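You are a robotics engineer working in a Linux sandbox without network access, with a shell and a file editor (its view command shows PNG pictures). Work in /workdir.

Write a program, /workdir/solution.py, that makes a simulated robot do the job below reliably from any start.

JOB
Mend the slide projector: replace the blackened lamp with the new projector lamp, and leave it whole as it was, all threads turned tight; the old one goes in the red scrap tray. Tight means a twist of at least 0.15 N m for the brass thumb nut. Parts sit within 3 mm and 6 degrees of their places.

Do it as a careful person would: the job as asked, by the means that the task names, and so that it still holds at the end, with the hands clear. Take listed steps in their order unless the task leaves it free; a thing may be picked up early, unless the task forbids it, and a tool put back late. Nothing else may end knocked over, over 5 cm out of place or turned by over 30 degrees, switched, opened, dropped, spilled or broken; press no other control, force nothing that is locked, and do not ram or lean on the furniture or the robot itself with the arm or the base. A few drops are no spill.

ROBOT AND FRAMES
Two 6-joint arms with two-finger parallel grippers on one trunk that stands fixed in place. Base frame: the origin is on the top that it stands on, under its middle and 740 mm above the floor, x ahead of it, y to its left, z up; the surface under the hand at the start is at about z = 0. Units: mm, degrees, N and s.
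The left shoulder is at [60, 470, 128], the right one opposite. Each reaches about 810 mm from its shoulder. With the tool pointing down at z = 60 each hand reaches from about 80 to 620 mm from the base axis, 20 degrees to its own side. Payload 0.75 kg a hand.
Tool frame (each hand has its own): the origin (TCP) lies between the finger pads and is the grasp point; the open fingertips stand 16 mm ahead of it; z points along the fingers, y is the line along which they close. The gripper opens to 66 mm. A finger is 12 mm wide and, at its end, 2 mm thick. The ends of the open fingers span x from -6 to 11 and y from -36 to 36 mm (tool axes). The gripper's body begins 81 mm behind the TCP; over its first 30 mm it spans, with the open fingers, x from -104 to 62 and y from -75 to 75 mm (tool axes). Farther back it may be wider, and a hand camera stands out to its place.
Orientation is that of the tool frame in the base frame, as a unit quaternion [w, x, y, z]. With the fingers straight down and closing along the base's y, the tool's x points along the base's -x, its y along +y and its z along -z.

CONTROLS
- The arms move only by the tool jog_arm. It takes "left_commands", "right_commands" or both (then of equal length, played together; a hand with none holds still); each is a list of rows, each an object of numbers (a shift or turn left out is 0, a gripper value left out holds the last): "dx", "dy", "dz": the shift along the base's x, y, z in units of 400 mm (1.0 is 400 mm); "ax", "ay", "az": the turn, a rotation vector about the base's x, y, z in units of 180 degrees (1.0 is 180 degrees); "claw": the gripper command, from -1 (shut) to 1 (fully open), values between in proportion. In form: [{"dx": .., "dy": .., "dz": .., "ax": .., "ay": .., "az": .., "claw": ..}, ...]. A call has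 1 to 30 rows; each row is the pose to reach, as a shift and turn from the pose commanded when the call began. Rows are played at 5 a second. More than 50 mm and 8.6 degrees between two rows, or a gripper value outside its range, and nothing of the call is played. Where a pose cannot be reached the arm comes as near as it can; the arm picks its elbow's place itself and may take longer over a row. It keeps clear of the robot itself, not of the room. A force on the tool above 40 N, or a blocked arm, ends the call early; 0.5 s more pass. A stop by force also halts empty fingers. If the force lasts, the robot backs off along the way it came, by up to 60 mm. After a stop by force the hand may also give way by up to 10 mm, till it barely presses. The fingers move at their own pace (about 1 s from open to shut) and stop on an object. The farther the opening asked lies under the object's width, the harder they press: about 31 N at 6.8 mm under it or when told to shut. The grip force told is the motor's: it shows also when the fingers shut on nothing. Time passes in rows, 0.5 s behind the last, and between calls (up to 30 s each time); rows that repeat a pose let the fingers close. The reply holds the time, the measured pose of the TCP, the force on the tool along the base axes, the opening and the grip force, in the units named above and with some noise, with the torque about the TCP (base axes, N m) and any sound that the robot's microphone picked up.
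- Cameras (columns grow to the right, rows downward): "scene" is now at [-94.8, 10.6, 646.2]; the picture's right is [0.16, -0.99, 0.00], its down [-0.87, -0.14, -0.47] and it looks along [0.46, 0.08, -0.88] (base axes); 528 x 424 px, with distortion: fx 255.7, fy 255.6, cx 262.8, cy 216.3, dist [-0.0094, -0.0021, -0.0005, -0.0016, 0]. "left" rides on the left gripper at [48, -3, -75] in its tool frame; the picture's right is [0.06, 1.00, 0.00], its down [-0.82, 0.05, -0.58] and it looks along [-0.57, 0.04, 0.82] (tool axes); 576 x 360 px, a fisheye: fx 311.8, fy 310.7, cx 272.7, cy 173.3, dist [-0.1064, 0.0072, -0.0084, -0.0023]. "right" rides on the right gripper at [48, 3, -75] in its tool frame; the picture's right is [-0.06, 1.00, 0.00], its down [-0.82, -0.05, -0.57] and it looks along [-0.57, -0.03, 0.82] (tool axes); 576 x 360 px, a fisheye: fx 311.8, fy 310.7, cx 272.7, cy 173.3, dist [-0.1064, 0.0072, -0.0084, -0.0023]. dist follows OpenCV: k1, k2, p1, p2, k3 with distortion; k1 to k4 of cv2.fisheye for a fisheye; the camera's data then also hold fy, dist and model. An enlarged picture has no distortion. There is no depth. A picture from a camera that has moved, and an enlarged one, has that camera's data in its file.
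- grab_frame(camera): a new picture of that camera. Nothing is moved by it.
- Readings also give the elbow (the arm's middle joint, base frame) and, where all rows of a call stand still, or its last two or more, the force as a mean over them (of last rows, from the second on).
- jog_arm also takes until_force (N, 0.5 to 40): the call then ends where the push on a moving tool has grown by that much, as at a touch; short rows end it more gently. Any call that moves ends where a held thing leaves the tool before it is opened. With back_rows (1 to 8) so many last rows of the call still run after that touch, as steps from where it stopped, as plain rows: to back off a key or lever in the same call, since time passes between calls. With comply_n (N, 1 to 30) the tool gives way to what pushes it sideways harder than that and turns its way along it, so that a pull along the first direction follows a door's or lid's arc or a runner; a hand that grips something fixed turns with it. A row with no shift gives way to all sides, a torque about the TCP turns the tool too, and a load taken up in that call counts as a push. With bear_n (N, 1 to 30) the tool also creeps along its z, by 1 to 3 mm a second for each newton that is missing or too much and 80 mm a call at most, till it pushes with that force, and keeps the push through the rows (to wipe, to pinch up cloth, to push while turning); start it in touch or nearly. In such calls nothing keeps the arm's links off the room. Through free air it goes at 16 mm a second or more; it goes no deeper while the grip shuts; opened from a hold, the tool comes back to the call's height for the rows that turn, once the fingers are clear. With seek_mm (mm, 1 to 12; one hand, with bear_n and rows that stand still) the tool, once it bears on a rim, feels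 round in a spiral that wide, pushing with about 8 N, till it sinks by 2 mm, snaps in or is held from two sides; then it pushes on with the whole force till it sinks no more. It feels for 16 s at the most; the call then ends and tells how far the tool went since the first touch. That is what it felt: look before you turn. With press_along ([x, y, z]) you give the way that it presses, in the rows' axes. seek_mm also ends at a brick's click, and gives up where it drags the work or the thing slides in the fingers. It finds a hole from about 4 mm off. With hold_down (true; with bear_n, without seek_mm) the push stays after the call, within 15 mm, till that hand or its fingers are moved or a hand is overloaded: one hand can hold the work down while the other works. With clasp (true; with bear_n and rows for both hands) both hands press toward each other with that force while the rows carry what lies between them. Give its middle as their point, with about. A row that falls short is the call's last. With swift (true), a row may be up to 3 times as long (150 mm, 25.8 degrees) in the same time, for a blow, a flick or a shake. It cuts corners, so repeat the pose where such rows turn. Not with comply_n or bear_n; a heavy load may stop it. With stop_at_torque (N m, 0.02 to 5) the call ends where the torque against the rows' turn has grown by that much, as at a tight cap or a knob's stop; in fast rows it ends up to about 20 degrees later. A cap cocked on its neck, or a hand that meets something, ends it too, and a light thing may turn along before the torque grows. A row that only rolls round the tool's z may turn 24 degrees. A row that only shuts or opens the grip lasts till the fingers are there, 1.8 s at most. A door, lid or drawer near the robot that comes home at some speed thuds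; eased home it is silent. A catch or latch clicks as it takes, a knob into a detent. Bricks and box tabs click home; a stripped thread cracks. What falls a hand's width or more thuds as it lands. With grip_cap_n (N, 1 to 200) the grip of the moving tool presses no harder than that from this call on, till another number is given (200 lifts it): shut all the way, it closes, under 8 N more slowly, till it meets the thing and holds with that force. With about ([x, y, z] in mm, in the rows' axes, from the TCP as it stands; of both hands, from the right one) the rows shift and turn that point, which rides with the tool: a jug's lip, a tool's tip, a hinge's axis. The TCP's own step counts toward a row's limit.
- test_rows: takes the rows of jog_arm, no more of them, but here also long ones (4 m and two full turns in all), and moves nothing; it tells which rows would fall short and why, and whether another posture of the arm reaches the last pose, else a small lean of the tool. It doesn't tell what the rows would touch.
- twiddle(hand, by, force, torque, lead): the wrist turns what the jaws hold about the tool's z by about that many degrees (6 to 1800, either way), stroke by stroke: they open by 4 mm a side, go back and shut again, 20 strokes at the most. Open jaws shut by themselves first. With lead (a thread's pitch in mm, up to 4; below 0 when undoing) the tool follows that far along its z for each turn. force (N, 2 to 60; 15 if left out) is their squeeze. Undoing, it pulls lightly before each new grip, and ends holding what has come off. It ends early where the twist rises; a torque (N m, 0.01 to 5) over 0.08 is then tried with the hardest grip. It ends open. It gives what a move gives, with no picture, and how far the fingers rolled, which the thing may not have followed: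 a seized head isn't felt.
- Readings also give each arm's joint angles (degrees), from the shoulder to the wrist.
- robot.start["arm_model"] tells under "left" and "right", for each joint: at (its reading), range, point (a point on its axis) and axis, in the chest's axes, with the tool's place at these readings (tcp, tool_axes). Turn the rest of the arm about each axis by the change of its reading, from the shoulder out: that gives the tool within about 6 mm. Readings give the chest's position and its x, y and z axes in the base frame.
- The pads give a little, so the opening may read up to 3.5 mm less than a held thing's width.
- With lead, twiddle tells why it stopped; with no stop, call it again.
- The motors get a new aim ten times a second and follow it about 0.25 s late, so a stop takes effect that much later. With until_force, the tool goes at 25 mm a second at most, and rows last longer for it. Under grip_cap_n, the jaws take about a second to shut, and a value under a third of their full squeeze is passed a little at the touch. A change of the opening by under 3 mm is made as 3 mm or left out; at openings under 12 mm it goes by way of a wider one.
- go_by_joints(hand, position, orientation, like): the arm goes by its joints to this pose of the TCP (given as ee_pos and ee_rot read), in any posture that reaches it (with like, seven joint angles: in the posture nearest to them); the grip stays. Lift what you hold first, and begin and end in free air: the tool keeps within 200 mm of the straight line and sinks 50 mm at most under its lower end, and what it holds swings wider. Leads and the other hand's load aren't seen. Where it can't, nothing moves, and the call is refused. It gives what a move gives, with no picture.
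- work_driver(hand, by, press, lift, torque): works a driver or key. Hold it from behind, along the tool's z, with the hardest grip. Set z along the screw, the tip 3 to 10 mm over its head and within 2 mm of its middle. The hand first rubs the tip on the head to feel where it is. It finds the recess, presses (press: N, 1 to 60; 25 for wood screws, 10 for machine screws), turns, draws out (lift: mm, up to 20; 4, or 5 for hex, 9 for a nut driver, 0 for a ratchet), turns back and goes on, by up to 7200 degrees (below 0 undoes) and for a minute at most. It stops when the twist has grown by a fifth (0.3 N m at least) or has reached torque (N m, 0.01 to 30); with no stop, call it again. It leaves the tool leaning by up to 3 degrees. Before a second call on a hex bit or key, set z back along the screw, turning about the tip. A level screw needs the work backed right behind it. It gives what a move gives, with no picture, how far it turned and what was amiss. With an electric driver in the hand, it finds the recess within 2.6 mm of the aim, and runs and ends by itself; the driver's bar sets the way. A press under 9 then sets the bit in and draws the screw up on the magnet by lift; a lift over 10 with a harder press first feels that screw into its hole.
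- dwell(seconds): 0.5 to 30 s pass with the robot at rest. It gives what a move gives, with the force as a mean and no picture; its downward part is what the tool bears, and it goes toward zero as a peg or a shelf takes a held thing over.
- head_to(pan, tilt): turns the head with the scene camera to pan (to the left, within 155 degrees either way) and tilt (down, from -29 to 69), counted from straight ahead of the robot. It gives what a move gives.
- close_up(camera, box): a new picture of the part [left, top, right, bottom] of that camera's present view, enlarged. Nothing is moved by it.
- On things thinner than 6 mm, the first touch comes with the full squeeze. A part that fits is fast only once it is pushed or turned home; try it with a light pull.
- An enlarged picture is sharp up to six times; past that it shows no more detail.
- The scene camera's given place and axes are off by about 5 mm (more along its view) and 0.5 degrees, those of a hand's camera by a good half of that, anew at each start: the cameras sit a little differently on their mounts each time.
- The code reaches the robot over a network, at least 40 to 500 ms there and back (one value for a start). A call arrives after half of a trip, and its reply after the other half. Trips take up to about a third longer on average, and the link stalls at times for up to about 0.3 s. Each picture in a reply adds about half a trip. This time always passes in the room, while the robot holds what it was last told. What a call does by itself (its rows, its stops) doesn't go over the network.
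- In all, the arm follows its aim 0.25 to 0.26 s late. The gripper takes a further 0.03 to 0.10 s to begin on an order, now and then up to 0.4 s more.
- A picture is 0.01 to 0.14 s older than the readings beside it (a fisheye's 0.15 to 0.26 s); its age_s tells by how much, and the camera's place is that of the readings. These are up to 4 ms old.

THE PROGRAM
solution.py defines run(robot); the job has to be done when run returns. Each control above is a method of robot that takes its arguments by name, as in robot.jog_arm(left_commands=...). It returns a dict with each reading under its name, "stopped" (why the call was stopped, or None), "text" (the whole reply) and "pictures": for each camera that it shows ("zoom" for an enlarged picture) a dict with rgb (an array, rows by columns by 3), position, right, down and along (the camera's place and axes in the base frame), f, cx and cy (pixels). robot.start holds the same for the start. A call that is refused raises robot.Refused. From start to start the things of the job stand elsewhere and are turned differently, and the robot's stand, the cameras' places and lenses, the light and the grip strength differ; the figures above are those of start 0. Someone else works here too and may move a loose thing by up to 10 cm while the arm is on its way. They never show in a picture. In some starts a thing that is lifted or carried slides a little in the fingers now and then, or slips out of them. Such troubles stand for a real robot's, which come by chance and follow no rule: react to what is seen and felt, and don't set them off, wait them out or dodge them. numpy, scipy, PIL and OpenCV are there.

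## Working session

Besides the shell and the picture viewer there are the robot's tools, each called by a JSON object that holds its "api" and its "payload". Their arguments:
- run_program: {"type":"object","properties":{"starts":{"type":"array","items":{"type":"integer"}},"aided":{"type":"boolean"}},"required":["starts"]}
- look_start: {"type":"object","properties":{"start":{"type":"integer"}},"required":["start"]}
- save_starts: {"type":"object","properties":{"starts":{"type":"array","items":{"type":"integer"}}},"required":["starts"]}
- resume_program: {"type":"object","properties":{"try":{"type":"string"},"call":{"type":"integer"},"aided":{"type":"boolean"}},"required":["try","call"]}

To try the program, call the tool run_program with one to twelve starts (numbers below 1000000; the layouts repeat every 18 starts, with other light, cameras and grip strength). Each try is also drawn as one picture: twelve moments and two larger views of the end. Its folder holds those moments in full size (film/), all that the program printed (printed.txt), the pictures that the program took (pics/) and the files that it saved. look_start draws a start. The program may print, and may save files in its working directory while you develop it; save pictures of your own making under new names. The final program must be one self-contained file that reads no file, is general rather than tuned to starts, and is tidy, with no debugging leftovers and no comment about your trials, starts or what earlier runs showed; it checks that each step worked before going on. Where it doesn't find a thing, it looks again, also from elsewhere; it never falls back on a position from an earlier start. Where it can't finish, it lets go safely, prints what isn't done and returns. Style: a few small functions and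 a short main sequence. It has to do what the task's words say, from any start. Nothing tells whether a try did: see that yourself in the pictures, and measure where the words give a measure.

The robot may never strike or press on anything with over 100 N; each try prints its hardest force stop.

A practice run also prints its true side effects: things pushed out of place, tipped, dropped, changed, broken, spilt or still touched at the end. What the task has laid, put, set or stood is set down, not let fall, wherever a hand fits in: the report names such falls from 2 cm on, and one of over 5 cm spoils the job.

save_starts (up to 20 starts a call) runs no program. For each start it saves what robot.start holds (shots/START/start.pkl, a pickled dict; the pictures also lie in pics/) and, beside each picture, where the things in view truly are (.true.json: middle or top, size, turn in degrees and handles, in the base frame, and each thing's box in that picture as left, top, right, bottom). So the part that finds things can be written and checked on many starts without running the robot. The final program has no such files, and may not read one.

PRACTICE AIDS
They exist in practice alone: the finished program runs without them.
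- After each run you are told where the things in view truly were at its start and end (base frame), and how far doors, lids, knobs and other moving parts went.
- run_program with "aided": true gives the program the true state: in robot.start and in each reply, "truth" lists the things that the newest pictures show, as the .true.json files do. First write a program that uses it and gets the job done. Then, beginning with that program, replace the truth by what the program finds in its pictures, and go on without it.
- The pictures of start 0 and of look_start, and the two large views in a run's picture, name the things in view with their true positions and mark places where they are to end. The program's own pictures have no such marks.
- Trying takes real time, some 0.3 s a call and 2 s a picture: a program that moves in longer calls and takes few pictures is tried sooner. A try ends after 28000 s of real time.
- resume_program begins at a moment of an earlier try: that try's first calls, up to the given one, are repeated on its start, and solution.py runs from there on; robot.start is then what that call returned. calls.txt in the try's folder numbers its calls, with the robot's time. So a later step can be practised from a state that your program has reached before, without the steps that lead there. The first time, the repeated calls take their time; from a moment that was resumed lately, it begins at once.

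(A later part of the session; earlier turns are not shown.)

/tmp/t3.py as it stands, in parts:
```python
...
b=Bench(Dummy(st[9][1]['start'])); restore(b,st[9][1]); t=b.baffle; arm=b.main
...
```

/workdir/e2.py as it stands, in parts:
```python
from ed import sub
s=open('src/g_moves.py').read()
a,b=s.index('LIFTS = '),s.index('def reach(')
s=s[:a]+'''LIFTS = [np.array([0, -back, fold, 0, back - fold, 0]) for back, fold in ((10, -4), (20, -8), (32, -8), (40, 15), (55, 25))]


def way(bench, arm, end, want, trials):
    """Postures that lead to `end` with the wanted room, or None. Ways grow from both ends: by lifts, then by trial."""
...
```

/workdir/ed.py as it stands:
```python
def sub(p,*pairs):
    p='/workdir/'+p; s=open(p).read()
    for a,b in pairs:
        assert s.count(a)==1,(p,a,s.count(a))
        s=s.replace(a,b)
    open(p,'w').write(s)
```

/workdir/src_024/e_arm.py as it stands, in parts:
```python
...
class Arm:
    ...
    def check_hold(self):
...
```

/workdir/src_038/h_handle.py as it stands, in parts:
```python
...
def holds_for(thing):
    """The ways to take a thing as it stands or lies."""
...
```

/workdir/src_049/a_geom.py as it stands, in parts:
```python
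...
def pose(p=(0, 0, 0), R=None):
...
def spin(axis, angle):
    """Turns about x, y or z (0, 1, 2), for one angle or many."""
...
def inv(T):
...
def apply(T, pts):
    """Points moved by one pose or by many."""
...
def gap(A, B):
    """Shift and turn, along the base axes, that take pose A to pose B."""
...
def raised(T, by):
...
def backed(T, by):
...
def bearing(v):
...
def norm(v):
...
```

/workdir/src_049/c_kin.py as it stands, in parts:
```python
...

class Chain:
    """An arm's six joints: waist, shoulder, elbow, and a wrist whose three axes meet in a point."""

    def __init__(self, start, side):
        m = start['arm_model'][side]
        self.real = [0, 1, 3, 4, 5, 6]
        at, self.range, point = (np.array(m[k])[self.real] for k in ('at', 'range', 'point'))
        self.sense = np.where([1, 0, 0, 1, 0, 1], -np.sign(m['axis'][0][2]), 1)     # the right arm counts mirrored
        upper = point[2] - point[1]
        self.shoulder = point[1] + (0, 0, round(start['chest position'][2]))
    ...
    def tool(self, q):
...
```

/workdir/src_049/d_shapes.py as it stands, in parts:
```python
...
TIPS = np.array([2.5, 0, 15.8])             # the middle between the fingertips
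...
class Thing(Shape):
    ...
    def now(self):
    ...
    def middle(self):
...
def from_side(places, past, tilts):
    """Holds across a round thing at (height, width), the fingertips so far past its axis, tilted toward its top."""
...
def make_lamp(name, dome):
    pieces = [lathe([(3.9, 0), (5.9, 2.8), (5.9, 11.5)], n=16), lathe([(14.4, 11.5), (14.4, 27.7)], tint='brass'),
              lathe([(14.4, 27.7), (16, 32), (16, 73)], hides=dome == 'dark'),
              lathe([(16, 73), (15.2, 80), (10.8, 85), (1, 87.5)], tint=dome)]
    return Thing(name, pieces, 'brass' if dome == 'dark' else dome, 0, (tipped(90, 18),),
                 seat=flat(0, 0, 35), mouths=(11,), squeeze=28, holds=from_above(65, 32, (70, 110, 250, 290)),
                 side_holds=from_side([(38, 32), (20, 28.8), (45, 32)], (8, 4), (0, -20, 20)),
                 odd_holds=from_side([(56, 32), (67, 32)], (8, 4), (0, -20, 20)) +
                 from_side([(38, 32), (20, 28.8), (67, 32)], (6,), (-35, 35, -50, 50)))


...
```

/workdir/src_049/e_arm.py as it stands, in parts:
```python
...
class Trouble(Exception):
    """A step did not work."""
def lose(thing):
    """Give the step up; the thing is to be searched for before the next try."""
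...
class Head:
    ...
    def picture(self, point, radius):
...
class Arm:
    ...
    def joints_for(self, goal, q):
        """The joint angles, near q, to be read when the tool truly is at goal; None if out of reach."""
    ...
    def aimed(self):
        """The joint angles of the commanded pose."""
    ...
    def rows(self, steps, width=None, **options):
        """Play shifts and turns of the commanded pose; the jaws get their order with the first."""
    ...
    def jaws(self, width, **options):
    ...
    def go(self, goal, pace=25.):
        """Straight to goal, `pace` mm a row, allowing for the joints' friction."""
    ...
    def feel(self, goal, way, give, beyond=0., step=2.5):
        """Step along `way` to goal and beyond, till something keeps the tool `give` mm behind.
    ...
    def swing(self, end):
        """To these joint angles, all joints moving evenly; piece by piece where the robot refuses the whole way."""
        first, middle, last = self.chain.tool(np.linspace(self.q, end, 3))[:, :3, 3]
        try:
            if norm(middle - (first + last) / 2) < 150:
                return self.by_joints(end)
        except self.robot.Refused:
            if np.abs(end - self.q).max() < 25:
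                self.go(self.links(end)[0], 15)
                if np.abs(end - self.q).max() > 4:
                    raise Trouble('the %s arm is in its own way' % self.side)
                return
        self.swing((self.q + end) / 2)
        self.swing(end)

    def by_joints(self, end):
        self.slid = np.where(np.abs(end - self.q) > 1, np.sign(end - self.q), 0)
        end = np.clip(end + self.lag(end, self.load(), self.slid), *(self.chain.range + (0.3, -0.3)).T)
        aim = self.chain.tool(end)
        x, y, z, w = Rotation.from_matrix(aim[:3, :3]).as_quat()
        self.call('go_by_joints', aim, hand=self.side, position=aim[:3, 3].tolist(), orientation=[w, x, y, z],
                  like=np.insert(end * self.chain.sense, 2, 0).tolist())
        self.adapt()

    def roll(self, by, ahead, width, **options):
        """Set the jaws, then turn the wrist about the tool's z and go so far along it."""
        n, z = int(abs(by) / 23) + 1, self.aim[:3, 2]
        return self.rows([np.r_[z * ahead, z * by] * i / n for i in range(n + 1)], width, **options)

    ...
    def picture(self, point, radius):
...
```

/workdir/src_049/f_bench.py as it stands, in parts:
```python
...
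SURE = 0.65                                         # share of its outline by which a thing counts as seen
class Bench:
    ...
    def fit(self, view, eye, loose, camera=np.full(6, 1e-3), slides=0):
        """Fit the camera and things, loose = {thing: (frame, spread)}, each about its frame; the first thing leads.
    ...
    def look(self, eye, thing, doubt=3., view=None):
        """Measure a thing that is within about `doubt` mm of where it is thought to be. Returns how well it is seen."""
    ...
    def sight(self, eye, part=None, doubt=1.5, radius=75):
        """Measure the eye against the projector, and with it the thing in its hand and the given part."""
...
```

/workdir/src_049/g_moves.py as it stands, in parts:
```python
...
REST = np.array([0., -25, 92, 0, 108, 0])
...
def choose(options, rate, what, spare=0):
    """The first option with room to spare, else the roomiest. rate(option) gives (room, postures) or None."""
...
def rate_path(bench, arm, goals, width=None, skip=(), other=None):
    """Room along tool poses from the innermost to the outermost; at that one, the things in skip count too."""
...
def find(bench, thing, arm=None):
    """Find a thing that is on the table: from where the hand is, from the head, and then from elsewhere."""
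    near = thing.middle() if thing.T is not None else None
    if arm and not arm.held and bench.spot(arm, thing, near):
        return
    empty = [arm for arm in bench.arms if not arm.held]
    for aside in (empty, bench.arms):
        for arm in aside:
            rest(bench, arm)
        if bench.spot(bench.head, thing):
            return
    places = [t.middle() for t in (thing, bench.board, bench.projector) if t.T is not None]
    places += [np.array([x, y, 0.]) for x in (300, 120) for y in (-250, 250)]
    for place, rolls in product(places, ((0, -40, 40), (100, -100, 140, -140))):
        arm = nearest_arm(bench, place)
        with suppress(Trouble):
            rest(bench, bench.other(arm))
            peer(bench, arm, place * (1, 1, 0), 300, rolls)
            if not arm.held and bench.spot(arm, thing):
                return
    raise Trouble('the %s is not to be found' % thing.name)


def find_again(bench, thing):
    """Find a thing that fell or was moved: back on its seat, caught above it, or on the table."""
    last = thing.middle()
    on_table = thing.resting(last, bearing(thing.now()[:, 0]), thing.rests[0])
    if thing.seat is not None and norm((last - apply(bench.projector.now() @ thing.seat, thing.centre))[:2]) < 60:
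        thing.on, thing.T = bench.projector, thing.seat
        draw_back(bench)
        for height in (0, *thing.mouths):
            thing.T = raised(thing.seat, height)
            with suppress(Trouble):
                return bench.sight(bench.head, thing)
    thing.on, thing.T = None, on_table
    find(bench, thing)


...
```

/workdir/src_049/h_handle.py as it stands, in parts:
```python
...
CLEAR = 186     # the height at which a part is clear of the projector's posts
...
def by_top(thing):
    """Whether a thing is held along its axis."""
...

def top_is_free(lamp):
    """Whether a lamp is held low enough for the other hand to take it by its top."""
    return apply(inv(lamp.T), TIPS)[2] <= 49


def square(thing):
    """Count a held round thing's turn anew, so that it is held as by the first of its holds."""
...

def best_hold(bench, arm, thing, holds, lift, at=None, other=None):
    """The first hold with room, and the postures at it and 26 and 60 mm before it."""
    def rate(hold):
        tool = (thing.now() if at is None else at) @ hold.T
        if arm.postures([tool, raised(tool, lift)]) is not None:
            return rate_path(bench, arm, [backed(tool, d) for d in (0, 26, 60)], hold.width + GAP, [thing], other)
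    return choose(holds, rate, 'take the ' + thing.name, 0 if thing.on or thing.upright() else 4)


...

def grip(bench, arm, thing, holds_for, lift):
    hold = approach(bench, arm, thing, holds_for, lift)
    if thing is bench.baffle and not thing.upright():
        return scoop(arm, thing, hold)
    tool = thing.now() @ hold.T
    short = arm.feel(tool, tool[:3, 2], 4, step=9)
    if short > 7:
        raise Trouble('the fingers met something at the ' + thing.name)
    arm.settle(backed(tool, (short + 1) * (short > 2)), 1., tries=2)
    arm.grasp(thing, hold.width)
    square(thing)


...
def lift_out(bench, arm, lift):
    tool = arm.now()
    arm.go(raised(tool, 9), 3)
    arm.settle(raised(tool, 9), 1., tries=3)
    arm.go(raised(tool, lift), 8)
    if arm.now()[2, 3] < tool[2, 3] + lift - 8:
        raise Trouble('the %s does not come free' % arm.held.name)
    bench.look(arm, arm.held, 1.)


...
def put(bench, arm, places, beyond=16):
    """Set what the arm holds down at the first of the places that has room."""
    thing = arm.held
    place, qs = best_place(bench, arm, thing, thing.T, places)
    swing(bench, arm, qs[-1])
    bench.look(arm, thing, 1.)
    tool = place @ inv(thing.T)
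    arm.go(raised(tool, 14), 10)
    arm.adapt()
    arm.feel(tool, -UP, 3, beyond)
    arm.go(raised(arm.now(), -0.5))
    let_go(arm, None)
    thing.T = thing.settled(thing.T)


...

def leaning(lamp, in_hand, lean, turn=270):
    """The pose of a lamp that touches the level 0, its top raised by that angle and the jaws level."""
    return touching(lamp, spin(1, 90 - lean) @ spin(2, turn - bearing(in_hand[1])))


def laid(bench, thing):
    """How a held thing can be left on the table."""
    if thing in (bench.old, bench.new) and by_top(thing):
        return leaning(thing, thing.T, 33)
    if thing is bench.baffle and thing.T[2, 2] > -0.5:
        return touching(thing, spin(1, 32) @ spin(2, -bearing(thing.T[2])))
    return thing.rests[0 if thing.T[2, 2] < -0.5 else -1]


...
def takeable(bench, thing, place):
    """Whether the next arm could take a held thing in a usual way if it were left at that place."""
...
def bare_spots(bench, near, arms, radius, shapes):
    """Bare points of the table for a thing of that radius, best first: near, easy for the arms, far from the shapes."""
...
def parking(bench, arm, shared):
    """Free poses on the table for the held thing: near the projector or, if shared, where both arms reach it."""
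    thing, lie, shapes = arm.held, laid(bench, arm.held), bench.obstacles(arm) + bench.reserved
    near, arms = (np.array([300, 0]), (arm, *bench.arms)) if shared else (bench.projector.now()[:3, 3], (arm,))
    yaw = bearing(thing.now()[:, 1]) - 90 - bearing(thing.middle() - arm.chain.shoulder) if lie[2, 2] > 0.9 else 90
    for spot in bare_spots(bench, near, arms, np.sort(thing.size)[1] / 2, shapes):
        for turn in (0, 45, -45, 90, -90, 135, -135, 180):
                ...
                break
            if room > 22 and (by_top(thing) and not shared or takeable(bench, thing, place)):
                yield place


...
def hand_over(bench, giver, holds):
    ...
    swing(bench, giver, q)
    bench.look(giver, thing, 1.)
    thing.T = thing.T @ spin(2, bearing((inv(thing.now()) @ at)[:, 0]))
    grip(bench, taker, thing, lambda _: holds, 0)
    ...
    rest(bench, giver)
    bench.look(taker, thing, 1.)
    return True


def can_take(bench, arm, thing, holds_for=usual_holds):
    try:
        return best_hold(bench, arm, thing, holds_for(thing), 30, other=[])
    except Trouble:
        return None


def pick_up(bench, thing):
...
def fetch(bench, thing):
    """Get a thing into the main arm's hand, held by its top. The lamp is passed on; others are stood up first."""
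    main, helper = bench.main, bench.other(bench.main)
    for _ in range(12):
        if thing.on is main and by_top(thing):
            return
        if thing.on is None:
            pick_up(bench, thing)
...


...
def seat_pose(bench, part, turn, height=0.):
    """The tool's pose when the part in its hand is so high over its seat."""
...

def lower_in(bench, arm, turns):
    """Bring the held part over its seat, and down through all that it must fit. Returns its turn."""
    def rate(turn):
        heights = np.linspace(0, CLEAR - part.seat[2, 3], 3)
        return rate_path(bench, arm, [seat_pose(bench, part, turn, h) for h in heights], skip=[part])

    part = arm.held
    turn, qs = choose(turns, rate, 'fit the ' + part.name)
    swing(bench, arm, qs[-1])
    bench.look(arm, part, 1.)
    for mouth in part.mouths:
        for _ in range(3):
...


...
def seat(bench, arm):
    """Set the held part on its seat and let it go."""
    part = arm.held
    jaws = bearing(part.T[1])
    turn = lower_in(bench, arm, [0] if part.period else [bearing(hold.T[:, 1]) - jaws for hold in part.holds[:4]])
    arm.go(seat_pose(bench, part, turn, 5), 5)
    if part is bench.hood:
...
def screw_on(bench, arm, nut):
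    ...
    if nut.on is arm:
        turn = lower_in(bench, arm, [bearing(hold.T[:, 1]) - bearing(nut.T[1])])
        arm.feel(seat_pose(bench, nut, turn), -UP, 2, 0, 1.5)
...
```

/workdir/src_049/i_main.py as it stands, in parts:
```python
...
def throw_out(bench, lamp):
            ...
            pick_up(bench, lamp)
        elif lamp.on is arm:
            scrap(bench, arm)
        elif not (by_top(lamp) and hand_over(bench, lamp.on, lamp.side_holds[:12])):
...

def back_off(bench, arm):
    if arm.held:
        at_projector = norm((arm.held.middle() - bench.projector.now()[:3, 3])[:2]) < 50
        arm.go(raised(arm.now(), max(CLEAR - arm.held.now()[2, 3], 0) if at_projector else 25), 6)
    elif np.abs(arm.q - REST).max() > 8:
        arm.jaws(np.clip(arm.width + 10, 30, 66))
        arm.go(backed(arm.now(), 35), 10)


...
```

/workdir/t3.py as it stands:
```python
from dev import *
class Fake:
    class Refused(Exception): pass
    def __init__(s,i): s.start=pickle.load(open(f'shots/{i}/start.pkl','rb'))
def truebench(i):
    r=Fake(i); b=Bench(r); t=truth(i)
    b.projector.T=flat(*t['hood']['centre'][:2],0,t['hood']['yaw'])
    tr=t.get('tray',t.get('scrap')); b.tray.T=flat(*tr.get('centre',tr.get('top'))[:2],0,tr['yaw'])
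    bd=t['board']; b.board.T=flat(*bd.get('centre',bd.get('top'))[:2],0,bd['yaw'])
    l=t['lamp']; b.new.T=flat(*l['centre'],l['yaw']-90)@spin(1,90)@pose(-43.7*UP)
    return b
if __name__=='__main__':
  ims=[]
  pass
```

```bash
cd /workdir && cat > /tmp/e1.py <<'EOF'
import sys; sys.path.insert(0,'/workdir')
from ed import sub
sub('src/e_arm.py',
('''        first, middle, last = self.chain.tool(np.linspace(self.q, end, 3))[:, :3, 3]
        try:
            if norm(middle - (first + last) / 2) < 150:
                return self.by_joints(end)
''','''        first, middle, last = self.chain.tool(np.linspace(self.q, end, 3))[:, :3, 3]
        steady = not self.held or wrist_keeps_bent(self.q, end) or norm(last - first) < 40
        try:
            if steady and norm(middle - (first + last) / 2) < 150:
                return self.by_joints(end)
'''),
('''        aim = self.chain.tool(end)
        x, y, z, w =''','''        if self.held and wrist_keeps_bent(self.q, end):
            self.carry(end)
        aim = self.chain.tool(end)
        x, y, z, w ='''),
('''    def roll(self, by,''','''    def carry(self, end):
        """Lead the aim to these joint angles so slowly that a thing which slips out is not flung away."""
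        start = self.aimed()
        tools = self.chain.tool(np.linspace(start, end, 11))
        tenth = np.array([gap(a, b) for a, b in zip(tools, tools[1:])]).reshape(-1, 2, 3)
        n = int(max(10 * (np.linalg.norm(tenth, axis=2) / (14, 6)).max(), np.abs(end - start).max() / 6)) + 1
        for tools in np.array_split(self.chain.tool(np.linspace(start, end, n + 1)[1:]), n // 28 + 1):
            self.rows([gap(self.aim, T) for T in tools])

    def roll(self, by,'''))
sub('src/c_kin.py',
('''class Chain:
''','''def wrist_keeps_bent(a, b):
    """Whether the wrist stays off its dead point between two sets of joint angles."""
    return min(a[4], b[4]) > 10 or max(a[4], b[4]) < -10


class Chain:
'''))
sub('src/i_main.py',
('''def back_off(bench, arm):
    if arm.held:
        at_projector = norm((arm.held.middle() - bench.projector.now()[:3, 3])[:2]) < 50
        arm.go(raised(arm.now(), max(CLEAR - arm.held.now()[2, 3], 0) if at_projector else 25), 6)
    elif np.abs(arm.q - REST).max() > 8:
        arm.jaws(np.clip(arm.width + 10, 30, 66))
        arm.go(backed(arm.now(), 35), 10)
''','''def withdraw(arm):
    """Draw an empty hand back along its fingers; if they catch, try again with another opening."""
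    goal = backed(arm.now(), 35)
    if arm.joints_for(goal, arm.q) is None:
        return
    for width in (arm.width + 10, arm.width - 4) if arm.width > 15 else (0, 25):
        arm.jaws(width)
        if arm.feel(goal, -goal[:3, 2], 6, step=6) < 8:
            return arm.jaws(max(width, 30))
    raise Trouble('the %s hand is caught' % arm.side)


def back_off(bench, arm):
    if arm.held:
        at_projector = norm((arm.held.middle() - bench.projector.now()[:3, 3])[:2]) < 50
        with suppress(Trouble):
            arm.go(raised(arm.now(), max(CLEAR - arm.held.now()[2, 3], 0) if at_projector else 25), 6)
    elif np.abs(arm.q - REST).max() > 8:
        withdraw(arm)
'''),
('''        with suppress(Trouble):
            back_off(bench, arm)
''','''        back_off(bench, arm)
'''),
('tries=5','tries=7'),
('''        elif lamp.on is arm:
''','''        elif lamp.on is arm and not by_foot(lamp):
'''))
sub('src/g_moves.py',
('''                return bench.sight(bench.head, thing)
''','''                return bench.sight(bench.head, thing)
        if bench.projector.lost and thing is not bench.hood:
            lose(bench.projector)
'''))
sub('src/h_handle.py',
('''def top_is_free(lamp):''','''def by_foot(thing):
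    """Whether a held thing has its top turned away from the hand."""
    return thing.T[2, 2] > 0.8


def top_is_free(lamp):'''),
('''def best_hold(bench,''','''def check_hold(bench, arm):
    """Measure the thing in the hand. If it has swivelled between the fingers, the step has to be planned anew."""
    thing, was = arm.held, arm.held.T
    if bench.look(arm, thing, 1.) > SURE:
        return
    view, seen = arm.picture(apply(arm.now(), TIPS), 0.8 * norm(thing.size)), [(SURE, was)]
    for angle in range(-120, 121, 20):
        thing.T = pose(TIPS) @ spin(1, angle) @ pose(-TIPS) @ was
        seen.append((bench.look(arm, thing, 7., view), thing.T))
    _, thing.T = max(seen, key=lambda s: s[0])
    if thing.T[:3, 2] @ was[:3, 2] < 0.97:
        square(thing)
        raise Trouble('the %s has turned in the fingers' % thing.name)


def best_hold(bench,'''),
('''    grip(bench, arm, thing, holds_for, lift)
    lift_out(bench, arm, lift)
''','''    grip(bench, arm, thing, holds_for, lift)
    place, depth = thing.now(), apply(thing.T, thing.centre)[2]
    lift_out(bench, arm, lift)
    if apply(thing.T, thing.centre)[2] > depth + 6 and apply(place, thing.corners)[:, 2].min() < 15:
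        put(bench, arm, [place])
        raise Trouble('the %s slid in the fingers' % thing.name)
'''),
('''    bench.look(arm, arm.held, 1.)
''','''    check_hold(bench, arm)
'''),
('''    swing(bench, arm, qs[-1])
    bench.look(arm, thing, 1.)
''','''    swing(bench, arm, qs[-1])
    check_hold(bench, arm)
'''),
('''    bench.look(giver, thing, 1.)
''','''    check_hold(bench, giver)
'''),
('''    bench.look(taker, thing, 1.)
''','''    check_hold(bench, taker)
'''),
('''    if thing in (bench.old, bench.new) and by_top(thing):
        return leaning(thing, thing.T, 33)
''','''    if thing in (bench.old, bench.new) and (by_top(thing) or by_foot(thing)):
        ways = [leaning(thing, thing.T, 33 if by_top(thing) else -33, turn) for turn in (90, 270)]
        return max(ways, key=lambda T: (T @ inv(thing.T))[2, :3] @ (0.3, 0, -1))
'''),
('''def leaning(lamp, in_hand, lean, turn=270):''','''def leaning(lamp, in_hand, lean, turn):'''),
('''            if room > 22 and (by_top(thing) and not shared or takeable(bench, thing, place)):''',
'''            if room > 22 and takeable(bench, thing, place):'''),
('''        if thing.on is main and by_top(thing):
            return
''','''        if thing.on is main and by_top(thing) and can_fit(bench, main):
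            return
'''),
('''    """Get a thing into the main arm's hand, held by its top. The lamp is passed on; others are stood up first."""''',
'''    """Get a thing into the main arm's hand, ready to be fitted. The lamp is passed on; others are stood up first."""'''),
('''def lower_in(bench, arm, turns):
    """Bring the held part over its seat, and down through all that it must fit. Returns its turn."""
    def rate(turn):
        heights = np.linspace(0, CLEAR - part.seat[2, 3], 3)
        return rate_path(bench, arm, [seat_pose(bench, part, turn, h) for h in heights], skip=[part])

    part = arm.held
    turn, qs = choose(turns, rate, 'fit the ' + part.name)
    swing(bench, arm, qs[-1])
    bench.look(arm, part, 1.)
''','''def best_turn(bench, arm, holds):
    """The first of these holds' turns at which the held part can go down on its seat, and the postures for that."""
    def rate(turn):
        heights = np.linspace(0, CLEAR - part.seat[2, 3], 3)
        return rate_path(bench, arm, [seat_pose(bench, part, turn, h) for h in heights], skip=[part])

    part = arm.held
    turns = [0] if part.period else [bearing(hold.T[:, 1]) - bearing(part.T[1]) for hold in holds[:4]]
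    return choose(turns, rate, 'fit the ' + part.name)


def can_fit(bench, arm):
    with suppress(Trouble):
        return best_turn(bench, arm, arm.held.holds)


def lower_in(bench, arm, holds):
    """Bring the held part over its seat, and down through all that it must fit. Returns its turn."""
    part = arm.held
    turn, qs = best_turn(bench, arm, holds)
    swing(bench, arm, qs[-1])
    check_hold(bench, arm)
'''),
('''    jaws = bearing(part.T[1])
    turn = lower_in(bench, arm, [0] if part.period else [bearing(hold.T[:, 1]) - jaws for hold in part.holds[:4]])
''','''    turn = lower_in(bench, arm, part.holds)
'''),
('''lower_in(bench, arm, [bearing(hold.T[:, 1]) - bearing(nut.T[1])])''','''lower_in(bench, arm, [hold])'''),
('''    try:
        return best_hold(bench, arm, thing, holds_for(thing), 30, other=[])
    except Trouble:
        return None
''','''    with suppress(Trouble):
        return best_hold(bench, arm, thing, holds_for(thing), 30, other=[])
'''))
sub('src/d_shapes.py',
('''side_holds=from_side([(38, 32), (20, 28.8), (45, 32)], (8, 4), (0, -20, 20)),''','''side_holds=from_side([(38, 32), (20, 28.8), (45, 32)], (11, 8, 4), (0, -20, 20)),'''))
EOF
python3 /tmp/e1.py && cat fake.py | head -80
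```

```text
"""Kinematic dry run of the planner on the saved layouts."""
from t3 import *
import dev,traceback
class Kin(Fake):
    def __init__(s,i):
        super().__init__(i); s.n=0; s.b=None
        s.ch={k:Chain(s.start,k) for k in('left','right')}
        s.q={k:np.array(s.start[k+'_joint angles'])[s.ch[k].real]*s.ch[k].sense for k in s.ch}
        s.aim={k:s.ch[k].tool(s.q[k]) for k in s.ch}; s.w={k:66. for k in s.ch}; s.swings=0
    def reply(s):
        r={'stopped':None,'text':'snap'}; s.n+=1
        for k,c in s.ch.items():
            T=c.tool(s.q[k]); x,y,z,w=Rotation.from_matrix(T[:3,:3]).as_quat()
            r.update({k+'_ee_pos':T[:3,3],k+'_ee_rot':[w,x,y,z],k+'_force':[0,0,0],k+'_ft_torque':[0,0,0],k+'_gripper_width':s.w[k],k+'_joint angles':np.insert(s.q[k]*c.sense,2,0)})
        return r
    def jog_arm(s,**kw):
        k='left' if 'left_commands' in kw else 'right'; rows=kw[k+'_commands']; A=s.aim[k]; prev=np.zeros(6)
        assert 1<=len(rows)<=30
        for r in rows:
            v=np.array([r['dx']*400,r['dy']*400,r['dz']*400,r['ax']*180,r['ay']*180,r['az']*180])
            assert norm((v-prev)[:3])<50; prev=v
            s.aim[k]=moved(A,v); s.q[k]=s.ch[k].near(s.aim[k],s.q[k]);  s.q[k]=s.ch[k].near(s.aim[k],s.q[k])
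            if 'claw' in r: s.w[k]=max((r['claw']+1)*33,s.want if r['claw']==-1 else 0)
        return s.reply()
    def go_by_joints(s,hand,position,orientation,like):
        s.q[hand]=np.array(like)[s.ch[hand].real]*s.ch[hand].sense; s.aim[hand]=s.ch[hand].tool(s.q[hand]); s.swings+=1; return s.reply()
G=dev.__dict__
og=Arm.grasp
def grasp(a,t,w): a.robot.want=w; return og(a,t,w)
Arm.grasp=grasp
Arm.adapt=lambda a:None
of=Arm.feel
Arm.feel=lambda a,goal,way,give,beyond=0,step=0:(a.go(goal),0)[1]
Bench.look=lambda *a,**k:1.
Bench.sight=lambda *a,**k:None
Bench.sight_fingers=lambda *a,**k:None
Bench.spot=lambda *a,**k:True
Head.wide=lambda h:h.lens
G['tighten']=lambda *a:1
osn=spin_nut
def sn(arm,nut,by,**k): osn(arm,nut,by,**k); return True
G['spin_nut']=sn
oc=choose; LOG=[]
def choose_(options,rate,what,*a):
    n=[0]; best=[-99]
    def r(o):
        n[0]+=1; x=rate(o)
        if x: best[0]=max(best[0],x[0])
        return x
    try: return oc(options,r,what,*a)
    finally:
        if -99<best[0]<0 and n[0]>8: LOG.append(f'{what[:24]}:{n[0]}/{best[0]:.0f}')
G['choose']=choose_
ow=way
def way_(b,a,e,want,trials):
    t=time.time(); r=ow(b,a,e,want,trials)
    if r and want<7: LOG.append(f'way{want}/{len(r)}/{time.time()-t:.0f}s')
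    return r
G['way']=way_
def dry(i,draw=False):
    r=Kin(i); r.want=23.4; tb=truebench(i); b=Bench(r)
    for a in b.arms: a.lag.gains[:]=0
    for t,u in zip(b.things,tb.things): t.T=u.T
    t0=time.time(); LOG.clear(); im=None
    try:
        for what,f,args in steps_of(b):
            r.want=23.4; f(b,*args)
            if f is throw_out or (f is take_off and args[0] is b.chimney): im=plan_picture(b)
        res='ok'
    except Trouble as e: print(''.join(traceback.format_tb(e.__traceback__)[-3:])); res=f'FAIL {what}: {e}'; im=plan_picture(b)
    print(i,b.main.side,res,'calls',r.n,'swings',r.swings,'t',round(time.time()-t0),[l for l in LOG],flush=True)
    return im
def plan_picture(b):
    im=cv2.resize(np.dstack([b.to_wall==0,b.bare>0,b.bare*0]).astype(np.uint8)*100,None,fx=3,fy=3,interpolation=0)
    def dr(s,T,c):
        for lo,hi in s.boxes:
            p=(apply(T,list(product(*zip(lo,hi))))[:,:2]-CORNER)/CELL*3+1
            cv2.polylines(im,[cv2.convexHull(p[:,::-1].round().astype(np.int32))],True,c,1)
    for s,T in b.reserved: dr(s,T,(90,90,90))
    for s,T in b.stand: dr(s,T,(0,0,255))
```

```bash
cd /workdir && nproc && (for k in "0 1 2 3 4" "5 6 7 8" "9 10 11 12 13" "14 15 16 17"; do timeout 560 python3 fake.py /tmp/f_${k%% *}.png $k > /tmp/f_${k%% *}.txt 2>&1 & done; wait); cat /tmp/f_0.txt /tmp/f_5.txt /tmp/f_9.txt /tmp/f_14.txt | cut -c1-220
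```

```text
2
0 left ok calls 321 swings 70 t 19 []
1 left ok calls 321 swings 70 t 31 ['way5/4/1s', 'pass the new lamp on:54/-4']
2 left ok calls 327 swings 71 t 16 []
3 left ok calls 339 swings 78 t 33 ['pass the new lamp on:54/-4']
4 left ok calls 353 swings 76 t 9 ['put the old lamp down:144/-8']
5 left ok calls 323 swings 70 t 18 ['take the thumb nut:12/-8', 'take the thumb nut:12/-8', 'take the thumb nut:12/-8', 'take the thumb nut:12/-8', 'take the thumb nut:12/-8', 'take the thumb nut:12/-8', 'take the thumb 
6 left ok calls 330 swings 74 t 22 ['pass the new lamp on:54/-3']
7 left ok calls 331 swings 73 t 21 []
8 right ok calls 328 swings 71 t 26 []
9 left ok calls 347 swings 73 t 64 ['take the thumb nut:12/-3', 'take the thumb nut:12/-3', 'take the thumb nut:12/-3', 'take the thumb nut:12/-3', 'take the thumb nut:12/-3', 'take the thumb nut:12/-3', 'take the thumb 
10 right ok calls 327 swings 73 t 13 []
11 left ok calls 358 swings 80 t 23 []
12 right ok calls 317 swings 66 t 9 []
13 left ok calls 353 swings 75 t 11 ['put the old lamp down:144/-6']
14 left ok calls 352 swings 77 t 17 []
15 left ok calls 338 swings 79 t 27 ['way2/3/0s', 'way5/3/1s']
16 right ok calls 362 swings 83 t 48 ['put the old lamp down:144/-1', 'take the new lamp:162/-7', 'take the new lamp:162/-11', 'take the new lamp:162/-2', 'take the new lamp:162/-2', 'take the new lamp:162/-2', 'take the
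17 left ok calls 324 swings 72 t 11 ['way5/3/0s']
```

```bash
cd /workdir && python3 - <<'EOF'
from ed import sub
sub('src/h_handle.py',
('''            if room > 22 and takeable(bench, thing, place):''','''            if room > 22 and (well_held or takeable(bench, thing, place)):'''),
('''    for spot in bare_spots(bench, near, arms,''','''    well_held = not shared and by_top(thing) and can_fit(bench, arm)
    for spot in bare_spots(bench, near, arms,'''))
EOF
(for k in "5 16" "9 0"; do timeout 560 python3 fake.py /tmp/f_${k%% *}.png $k > /tmp/f_${k%% *}.txt 2>&1 & done; wait); cat /tmp/f_5.txt /tmp/f_9.txt | cut -c1-220; python3 mk.py raw=1 tries=7
```

```text
5 left ok calls 323 swings 70 t 5 []
16 right ok calls 362 swings 83 t 27 ['put the old lamp down:144/-1', 'take the new lamp:162/-7', 'take the new lamp:162/-11', 'take the new lamp:162/-2', 'take the new lamp:162/-2', 'take the new lamp:162/-2', 'take the
9 left ok calls 347 swings 73 t 13 ['way2/2/0s', 'way2/2/0s', 'way5/2/0s', 'way5/2/0s', 'way2/3/0s']
0 left ok calls 321 swings 70 t 10 []
```

{"api": "run_program", "payload": {"starts": [500014,500015,500019,500021,600015,500004,200039,300013], "aided": true}}

```text
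start 500014: the program ran to its end; ended at 957 s after 652 calls; force stops 0; side effects: none; picture: runs/052_start500014/film.png
truly, at the start (base frame, mm): slide projector middle [189.0, -67.0, 87.0], turned 69.0 degrees; lamp hood middle [166.0, -128.0, 107.0], turned 69.0 degrees; new projector lamp middle [203.0, 292.0, 24.0], turned 88.0 degrees; brass thumb nut middle [202.0, -142.0, 178.0], turned 69.0 degrees; brass thumb nut middle [131.0, -115.0, 178.0], turned 69.0 degrees; scrap top [224.0, -307.0, 4.0], turned 59.0 degrees; red scrap tray middle [224.0, -307.0, 15.0], turned 59.0 degrees; spare lamp parts board middle [202.0, 247.0, 11.0], turned 107.0 degrees
truly, at the end (base frame, mm): slide projector middle [190.0, -67.0, 87.0], turned 69.0 degrees; lamp hood middle [168.0, -128.0, 106.0], turned 69.0 degrees; new projector lamp middle [166.0, -128.0, 79.0], turned 82.0 degrees; brass thumb nut middle [202.0, -142.0, 178.0], turned 102.0 degrees; brass thumb nut middle [131.0, -115.0, 178.0], turned 98.0 degrees; blackened lamp middle [230.0, -309.0, 20.0], turned 15.0 degrees; scrap top [224.0, -307.0, 4.0], turned 59.0 degrees; red scrap tray middle [224.0, -307.0, 15.0], turned 59.0 degrees; toaster browning dial middle [320.0, -732.0, 38.0], turned to 100.0 degrees (shut 0.0, open 250.0); spare lamp parts board middle [202.0, 247.0, 11.0], turned 107.0 degrees; toaster cancel button middle [380.0, -735.0, 38.0], slid to -0.0 (shut 0.0, open 2.0); toaster lever middle [350.0, -841.0, 126.0], slid to -0.0 (shut 0.0, open 76.0)
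truly, parts that move: toaster browning dial turns from 0 (shut) to 250 (open) degrees: 100 at the start, 100 to 100 on the way, 100 at the end; toaster cancel button slides from 0 (shut) to 2 (open) mm: -0 at the start, -0 to -0 on the way, -0 at the end; toaster lever slides from 0 (shut) to 76 (open) mm: -0 at the start, -0 to -0 on the way, -0 at the end
Done.

start 500015: the program ran to its end; ended at 1089 s after 849 calls; force stops 0; side effects: none; picture: runs/052_start500015/film.png
truly, at the start (base frame, mm): slide projector middle [253.0, 118.0, 87.0], turned 13.0 degrees; lamp hood middle [189.0, 103.0, 107.0], turned 13.0 degrees; new projector lamp middle [335.0, 381.0, 16.0], turned -60.0 degrees; brass thumb nut middle [197.0, 66.0, 178.0], turned 13.0 degrees; brass thumb nut middle [180.0, 140.0, 178.0], turned 13.0 degrees; scrap top [61.0, -152.0, 4.0], turned 82.0 degrees; spare lamp parts board middle [433.0, 258.0, 11.0], turned 56.0 degrees
truly, at the end (base frame, mm): slide projector middle [253.0, 118.0, 87.0], turned 13.0 degrees; lamp hood middle [189.0, 102.0, 106.0], turned 13.0 degrees; new projector lamp middle [189.0, 103.0, 79.0], turned 71.0 degrees; brass thumb nut middle [197.0, 66.0, 178.0], turned 52.0 degrees; brass thumb nut middle [180.0, 140.0, 178.0], turned 53.0 degrees; blackened lamp middle [68.0, -157.0, 20.0], turned -8.0 degrees; scrap top [61.0, -151.0, 4.0], turned 82.0 degrees; spare lamp parts board middle [433.0, 258.0, 11.0], turned 56.0 degrees
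truly, parts that move: toaster browning dial turns from 0 (shut) to 250 (open) degrees: 100 at the start, 100 to 100 on the way, 100 at the end
Trouble: the hood is not where it should be
Trouble: the chimney does not sit right
Trouble: the fingers missed the heat baffle
Done.

start 500019: the program ran to its end; ended at 1082 s after 719 calls; force stops 0; side effects: none; picture: runs/052_start500019/film.png
truly, at the start (base frame, mm): slide projector middle [219.0, 84.0, 87.0], turned -117.0 degrees; lamp hood middle [249.0, 143.0, 107.0], turned -117.0 degrees; new projector lamp middle [268.0, -227.0, 24.0], turned -141.0 degrees; brass thumb nut middle [215.0, 160.0, 178.0], turned -117.0 degrees; brass thumb nut middle [283.0, 126.0, 178.0], turned -117.0 degrees; scrap top [332.0, 326.0, 4.0], turned -62.0 degrees; red scrap tray middle [332.0, 326.0, 15.0], turned -62.0 degrees; spare lamp parts board middle [301.0, -228.0, 11.0], turned -59.0 degrees; projector leaflet middle [612.0, 389.0, 133.0], turned -83.0 degrees
truly, at the end (base frame, mm): slide projector middle [219.0, 84.0, 87.0], turned -117.0 degrees; lamp hood middle [249.0, 142.0, 106.0], turned -117.0 degrees; brass thumb nut middle [215.0, 160.0, 178.0], turned -78.0 degrees; brass thumb nut middle [283.0, 126.0, 178.0], turned -77.0 degrees; blackened lamp middle [316.0, 320.0, 20.0], turned 14.0 degrees; scrap top [332.0, 327.0, 4.0], turned -62.0 degrees; red scrap tray middle [332.0, 327.0, 15.0], turned -62.0 degrees; spare lamp parts board middle [305.0, -226.0, 11.0], turned -60.0 degrees; projector leaflet middle [612.0, 389.0, 133.0], turned -83.0 degrees; toaster browning dial middle [130.0, 732.0, 38.0], turned to 100.0 degrees (shut 0.0, open 250.0)
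truly, parts that move: toaster browning dial turns from 0 (shut) to 250 (open) degrees: 100 at the start, 100 to 100 on the way, 100 at the end; toaster cancel button slides from 0 (shut) to 2 (open) mm: -0 at the start, -0 to -0 on the way, -0 at the end; toaster lever slides from 0 (shut) to 76 (open) mm: -0 at the start, -0 to -0 on the way, -0 at the end
Done.

start 500021: the program ran to its end; ended at 985 s after 668 calls; force stops 0; side effects: none; picture: runs/052_start500021/film.png
truly, at the start (base frame, mm): slide projector middle [160.0, 110.0, 87.0], turned -81.0 degrees; lamp hood middle [150.0, 176.0, 107.0], turned -81.0 degrees; new projector lamp middle [177.0, -152.0, 16.0], turned -74.0 degrees; brass thumb nut middle [112.0, 170.0, 178.0], turned -81.0 degrees; brass thumb nut middle [187.0, 181.0, 178.0], turned -81.0 degrees; scrap top [226.0, 348.0, 4.0], turned -114.0 degrees; red scrap tray middle [226.0, 348.0, 15.0], turned -114.0 degrees; spare lamp parts board middle [233.0, -308.0, 11.0], turned -79.0 degrees; projector leaflet middle [550.0, 386.0, 133.0], turned -98.0 degrees
truly, at the end (base frame, mm): slide projector middle [160.0, 110.0, 87.0], turned -81.0 degrees; lamp hood middle [151.0, 175.0, 106.0], turned -81.0 degrees; new projector lamp middle [150.0, 176.0, 79.0], turned -21.0 degrees; brass thumb nut middle [112.0, 170.0, 178.0], turned -35.0 degrees; brass thumb nut middle [187.0, 181.0, 178.0], turned -38.0 degrees; blackened lamp middle [212.0, 344.0, 20.0], turned 141.0 degrees; scrap top [226.0, 348.0, 4.0], turned -114.0 degrees; red scrap tray middle [226.0, 348.0, 15.0], turned -114.0 degrees; spare lamp parts board middle [233.0, -308.0, 11.0], turned -79.0 degrees; projector leaflet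 middle [550.0, 386.0, 133.0], turned -98.0 degrees
truly, parts that move: toaster browning dial turns from 0 (shut) to 250 (open) degrees: 100 at the start, 100 to 100 on the way, 100 at the end
Done.

start 600015: the program crashed; ended at 807 s after 622 calls; force stops 0; side effects: none; picture: runs/052_start600015/film.png
truly, at the start (base frame, mm): slide projector middle [161.0, 0.0, 87.0], turned -79.0 degrees; lamp hood middle [149.0, 65.0, 107.0], turned -79.0 degrees; new projector lamp middle [92.0, -307.0, 24.0], turned -164.0 degrees; brass thumb nut middle [111.0, 58.0, 178.0], turned -79.0 degrees; brass thumb nut middle [186.0, 72.0, 178.0], turned -79.0 degrees; scrap top [70.0, 252.0, 4.0], turned -116.0 degrees; projector leaflet middle [407.0, 361.0, 133.0], turned -88.0 degrees; red scrap tray middle [70.0, 252.0, 15.0], turned -116.0 degrees; spare lamp parts board middle [117.0, -282.0, 11.0], turned -102.0 degrees
truly, at the end (base frame, mm): slide projector middle [161.0, 0.0, 87.0], turned -79.0 degrees; lamp chimney middle [149.0, 65.0, 84.0], turned -37.0 degrees; copper heat baffle middle [149.0, 66.0, 147.0], turned -79.0 degrees; lamp hood middle [-216.0, 399.0, 53.0], turned -145.0 degrees; brass thumb nut middle [185.0, 198.0, 16.0], turned 12.0 degrees; brass thumb nut middle [6.0, 117.0, 16.0], turned -36.0 degrees; blackened lamp middle [78.0, 247.0, 20.0], turned -54.0 degrees; scrap top [70.0, 252.0, 4.0], turned -116.0 degrees; toaster browning dial middle [-70.0, 682.0, 38.0], turned to 100.0 degrees (shut 0.0, open 250.0); red scrap tray middle [70.0, 252.0, 15.0], turned -116.0 degrees; toaster middle [-100.0, 822.0, 95.0], turned 0.0 degrees; spare lamp parts board middle [117.0, -282.0, 11.0], turned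 -102.0 degrees; kettle switch middle [-392.0, 714.0, 38.0], turned to 0.0 degrees (shut 0.0, open 14.0)
truly, parts that move: toaster browning dial turns from 0 (shut) to 250 (open) degrees: 100 at the start, 100 to 100 on the way, 100 at the end; toaster cancel button slides from 0 (shut) to 2 (open) mm: -0 at the start, -0 to -0 on the way, -0 at the end; kettle switch turns from 0 (shut) to 14 (open) degrees: 0 at the start, 0 to 0 on the way, 0 at the end
^^^^^^^^^^^^^^^^^^^^^
  File "solution.py", line 1634, in grip
    hold = approach(bench, arm, thing, holds_for, lift)
  File "solution.py", line 1612, in approach
    find(bench, thing, arm)
    ~~~~^^^^^^^^^^^^^^^^^^^
  File "solution.py", line 1444, in find
    if arm and not arm.held and bench.spot(arm, thing, near):
                                ~~~~~~~~~~^^^^^^^^^^^^^^^^^^
  File "solution.py", line 1254, in spot
    for T in guesses(view, thing, drawn, self.scene(view, eye, [thing, self.board, self.tray] + parts), likely):
             ~~~~~~~^^^^^^^^^^^^^^^^^^^^^^^^^^^^^^^^^^^^^^^^^^^^^^^^^^^^^^^^^^^^^^^^^^^^^^^^^^^^^^^^^^^^^^^^^^^
  File "solution.py", line 433, in guesses
    values, table, eye = {tint: i + 1 for i, tint in enumerate(TINTS)}, table_hue(view), inv(view.T)
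                                                                        ~~~~~~~~~^^^^^^
  File "solution.py", line 391, in table_hue
    seen = seen[seen[:, 2] > np.percentile(seen[:, 2], 80) - 0.6]
                             ~~~~~~~~~~~~~^^^^^^^^^^^^^^^^
    return _quantile_unchecked(
        a, q, axis, out, overwrite_input, method, keepdims, weights)
    return _ureduce(a,
                    func=_quantile_ureduce_func,
    ...<5 lines>...
                    overwrite_input=overwrite_input,
                    method=method)
    r = func(a, **kwargs)
    result = _quantile(arr,
                       quantiles=q,
    ...<2 lines>...
                       out=out,
                       weights=wgt)
    slices_having_nans = np.isnan(arr[-1, ...])
                                  ~~~^^^^^^^^^
IndexError: index -1 is out of bounds for axis 0 with size 0

start 500004: the program ran to its end; ended at 1134 s after 670 calls; force stops 0; side effects: none; picture: runs/052_start500004/film.png
truly, at the start (base frame, mm): slide projector middle [149.0, 99.0, 87.0], turned -87.0 degrees; lamp hood middle [146.0, 164.0, 107.0], turned -87.0 degrees; new projector lamp middle [234.0, -230.0, 24.0], turned -48.0 degrees; brass thumb nut middle [108.0, 163.0, 178.0], turned -87.0 degrees; brass thumb nut middle [184.0, 166.0, 178.0], turned -87.0 degrees; scrap top [260.0, 330.0, 4.0], turned -104.0 degrees; projector leaflet middle [563.0, 394.0, 133.0], turned -96.0 degrees; red scrap tray middle [260.0, 330.0, 15.0], turned -104.0 degrees; spare lamp parts board middle [268.0, -240.0, 11.0], turned -69.0 degrees
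truly, at the end (base frame, mm): slide projector middle [149.0, 98.0, 87.0], turned -87.0 degrees; lamp hood middle [147.0, 163.0, 106.0], turned -87.0 degrees; new projector lamp middle [146.0, 164.0, 79.0], turned -26.0 degrees; brass thumb nut middle [108.0, 163.0, 178.0], turned -44.0 degrees; brass thumb nut middle [184.0, 166.0, 178.0], turned -46.0 degrees; blackened lamp middle [251.0, 333.0, 20.0], turned 151.0 degrees; scrap top [260.0, 329.0, 4.0], turned -104.0 degrees; red scrap tray middle [260.0, 329.0, 15.0], turned -104.0 degrees; projector leaflet middle [563.0, 394.0, 133.0], turned -96.0 degrees; spare lamp parts board middle [268.0, -240.0, 11.0], turned -69.0 degrees
truly, parts that move: toaster browning dial turns from 0 (shut) to 250 (open) degrees: 100 at the start, 100 to 100 on the way, 100 at the end
Done.

start 200039: the program ran to its end; ended at 1036 s after 722 calls; force stops 0; side effects: none; picture: runs/052_start200039/film.png
truly, at the start (base frame, mm): slide projector middle [229.0, 52.0, 87.0], turned -129.0 degrees; lamp hood middle [270.0, 104.0, 107.0], turned -129.0 degrees; new projector lamp middle [174.0, -249.0, 22.0], turned -133.0 degrees; brass thumb nut middle [241.0, 127.0, 178.0], turned -129.0 degrees; brass thumb nut middle [300.0, 80.0, 178.0], turned -129.0 degrees; scrap top [154.0, 310.0, 4.0], turned -72.0 degrees; red scrap tray middle [154.0, 310.0, 15.0], turned -72.0 degrees; projector leaflet middle [497.0, 395.0, 133.0], turned -87.0 degrees; spare lamp parts board middle [226.0, -279.0, 11.0], turned -96.0 degrees
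truly, at the end (base frame, mm): slide projector middle [229.0, 52.0, 87.0], turned -129.0 degrees; lamp hood middle [270.0, 103.0, 106.0], turned -128.0 degrees; new projector lamp middle [270.0, 104.0, 79.0], turned -20.0 degrees; brass thumb nut middle [240.0, 127.0, 178.0], turned -89.0 degrees; brass thumb nut middle [300.0, 80.0, 178.0], turned -129.0 degrees; blackened lamp middle [161.0, 314.0, 20.0], turned -13.0 degrees; scrap top [154.0, 310.0, 4.0], turned -72.0 degrees; projector leaflet middle [497.0, 395.0, 133.0], turned -87.0 degrees; red scrap tray middle [154.0, 310.0, 15.0], turned -72.0 degrees; spare lamp parts board middle [227.0, -279.0, 11.0], turned -97.0 degrees
Trouble: the new lamp is not to be seen
Done.

start 300013: the program ran to its end; ended at 1100 s after 713 calls; force stops 0; side effects: none; picture: runs/052_start300013/film.png
truly, at the start (base frame, mm): slide projector middle [258.0, 19.0, 87.0], turned -130.0 degrees; lamp hood middle [300.0, 70.0, 107.0], turned -130.0 degrees; new projector lamp middle [165.0, -312.0, 24.0], turned 67.0 degrees; brass thumb nut middle [270.0, 94.0, 178.0], turned -130.0 degrees; brass thumb nut middle [329.0, 46.0, 178.0], turned -130.0 degrees; scrap top [105.0, 289.0, 4.0], turned -129.0 degrees; projector leaflet middle [469.0, 402.0, 133.0], turned -95.0 degrees; red scrap tray middle [105.0, 289.0, 15.0], turned -129.0 degrees; spare lamp parts board middle [145.0, -270.0, 11.0], turned -101.0 degrees
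truly, at the end (base frame, mm): slide projector middle [258.0, 19.0, 87.0], turned -130.0 degrees; lamp hood middle [299.0, 69.0, 106.0], turned -130.0 degrees; new projector lamp middle [300.0, 70.0, 79.0], turned -67.0 degrees; brass thumb nut middle [270.0, 94.0, 178.0], turned -81.0 degrees; brass thumb nut middle [329.0, 46.0, 178.0], turned -106.0 degrees; blackened lamp middle [110.0, 293.0, 20.0], turned -54.0 degrees; scrap top [105.0, 289.0, 4.0], turned -129.0 degrees; projector leaflet middle [469.0, 402.0, 133.0], turned -95.0 degrees; spare lamp parts board middle [145.0, -270.0, 11.0], turned -101.0 degrees; red scrap tray middle [105.0, 289.0, 15.0], turned -129.0 degrees
Done.
```

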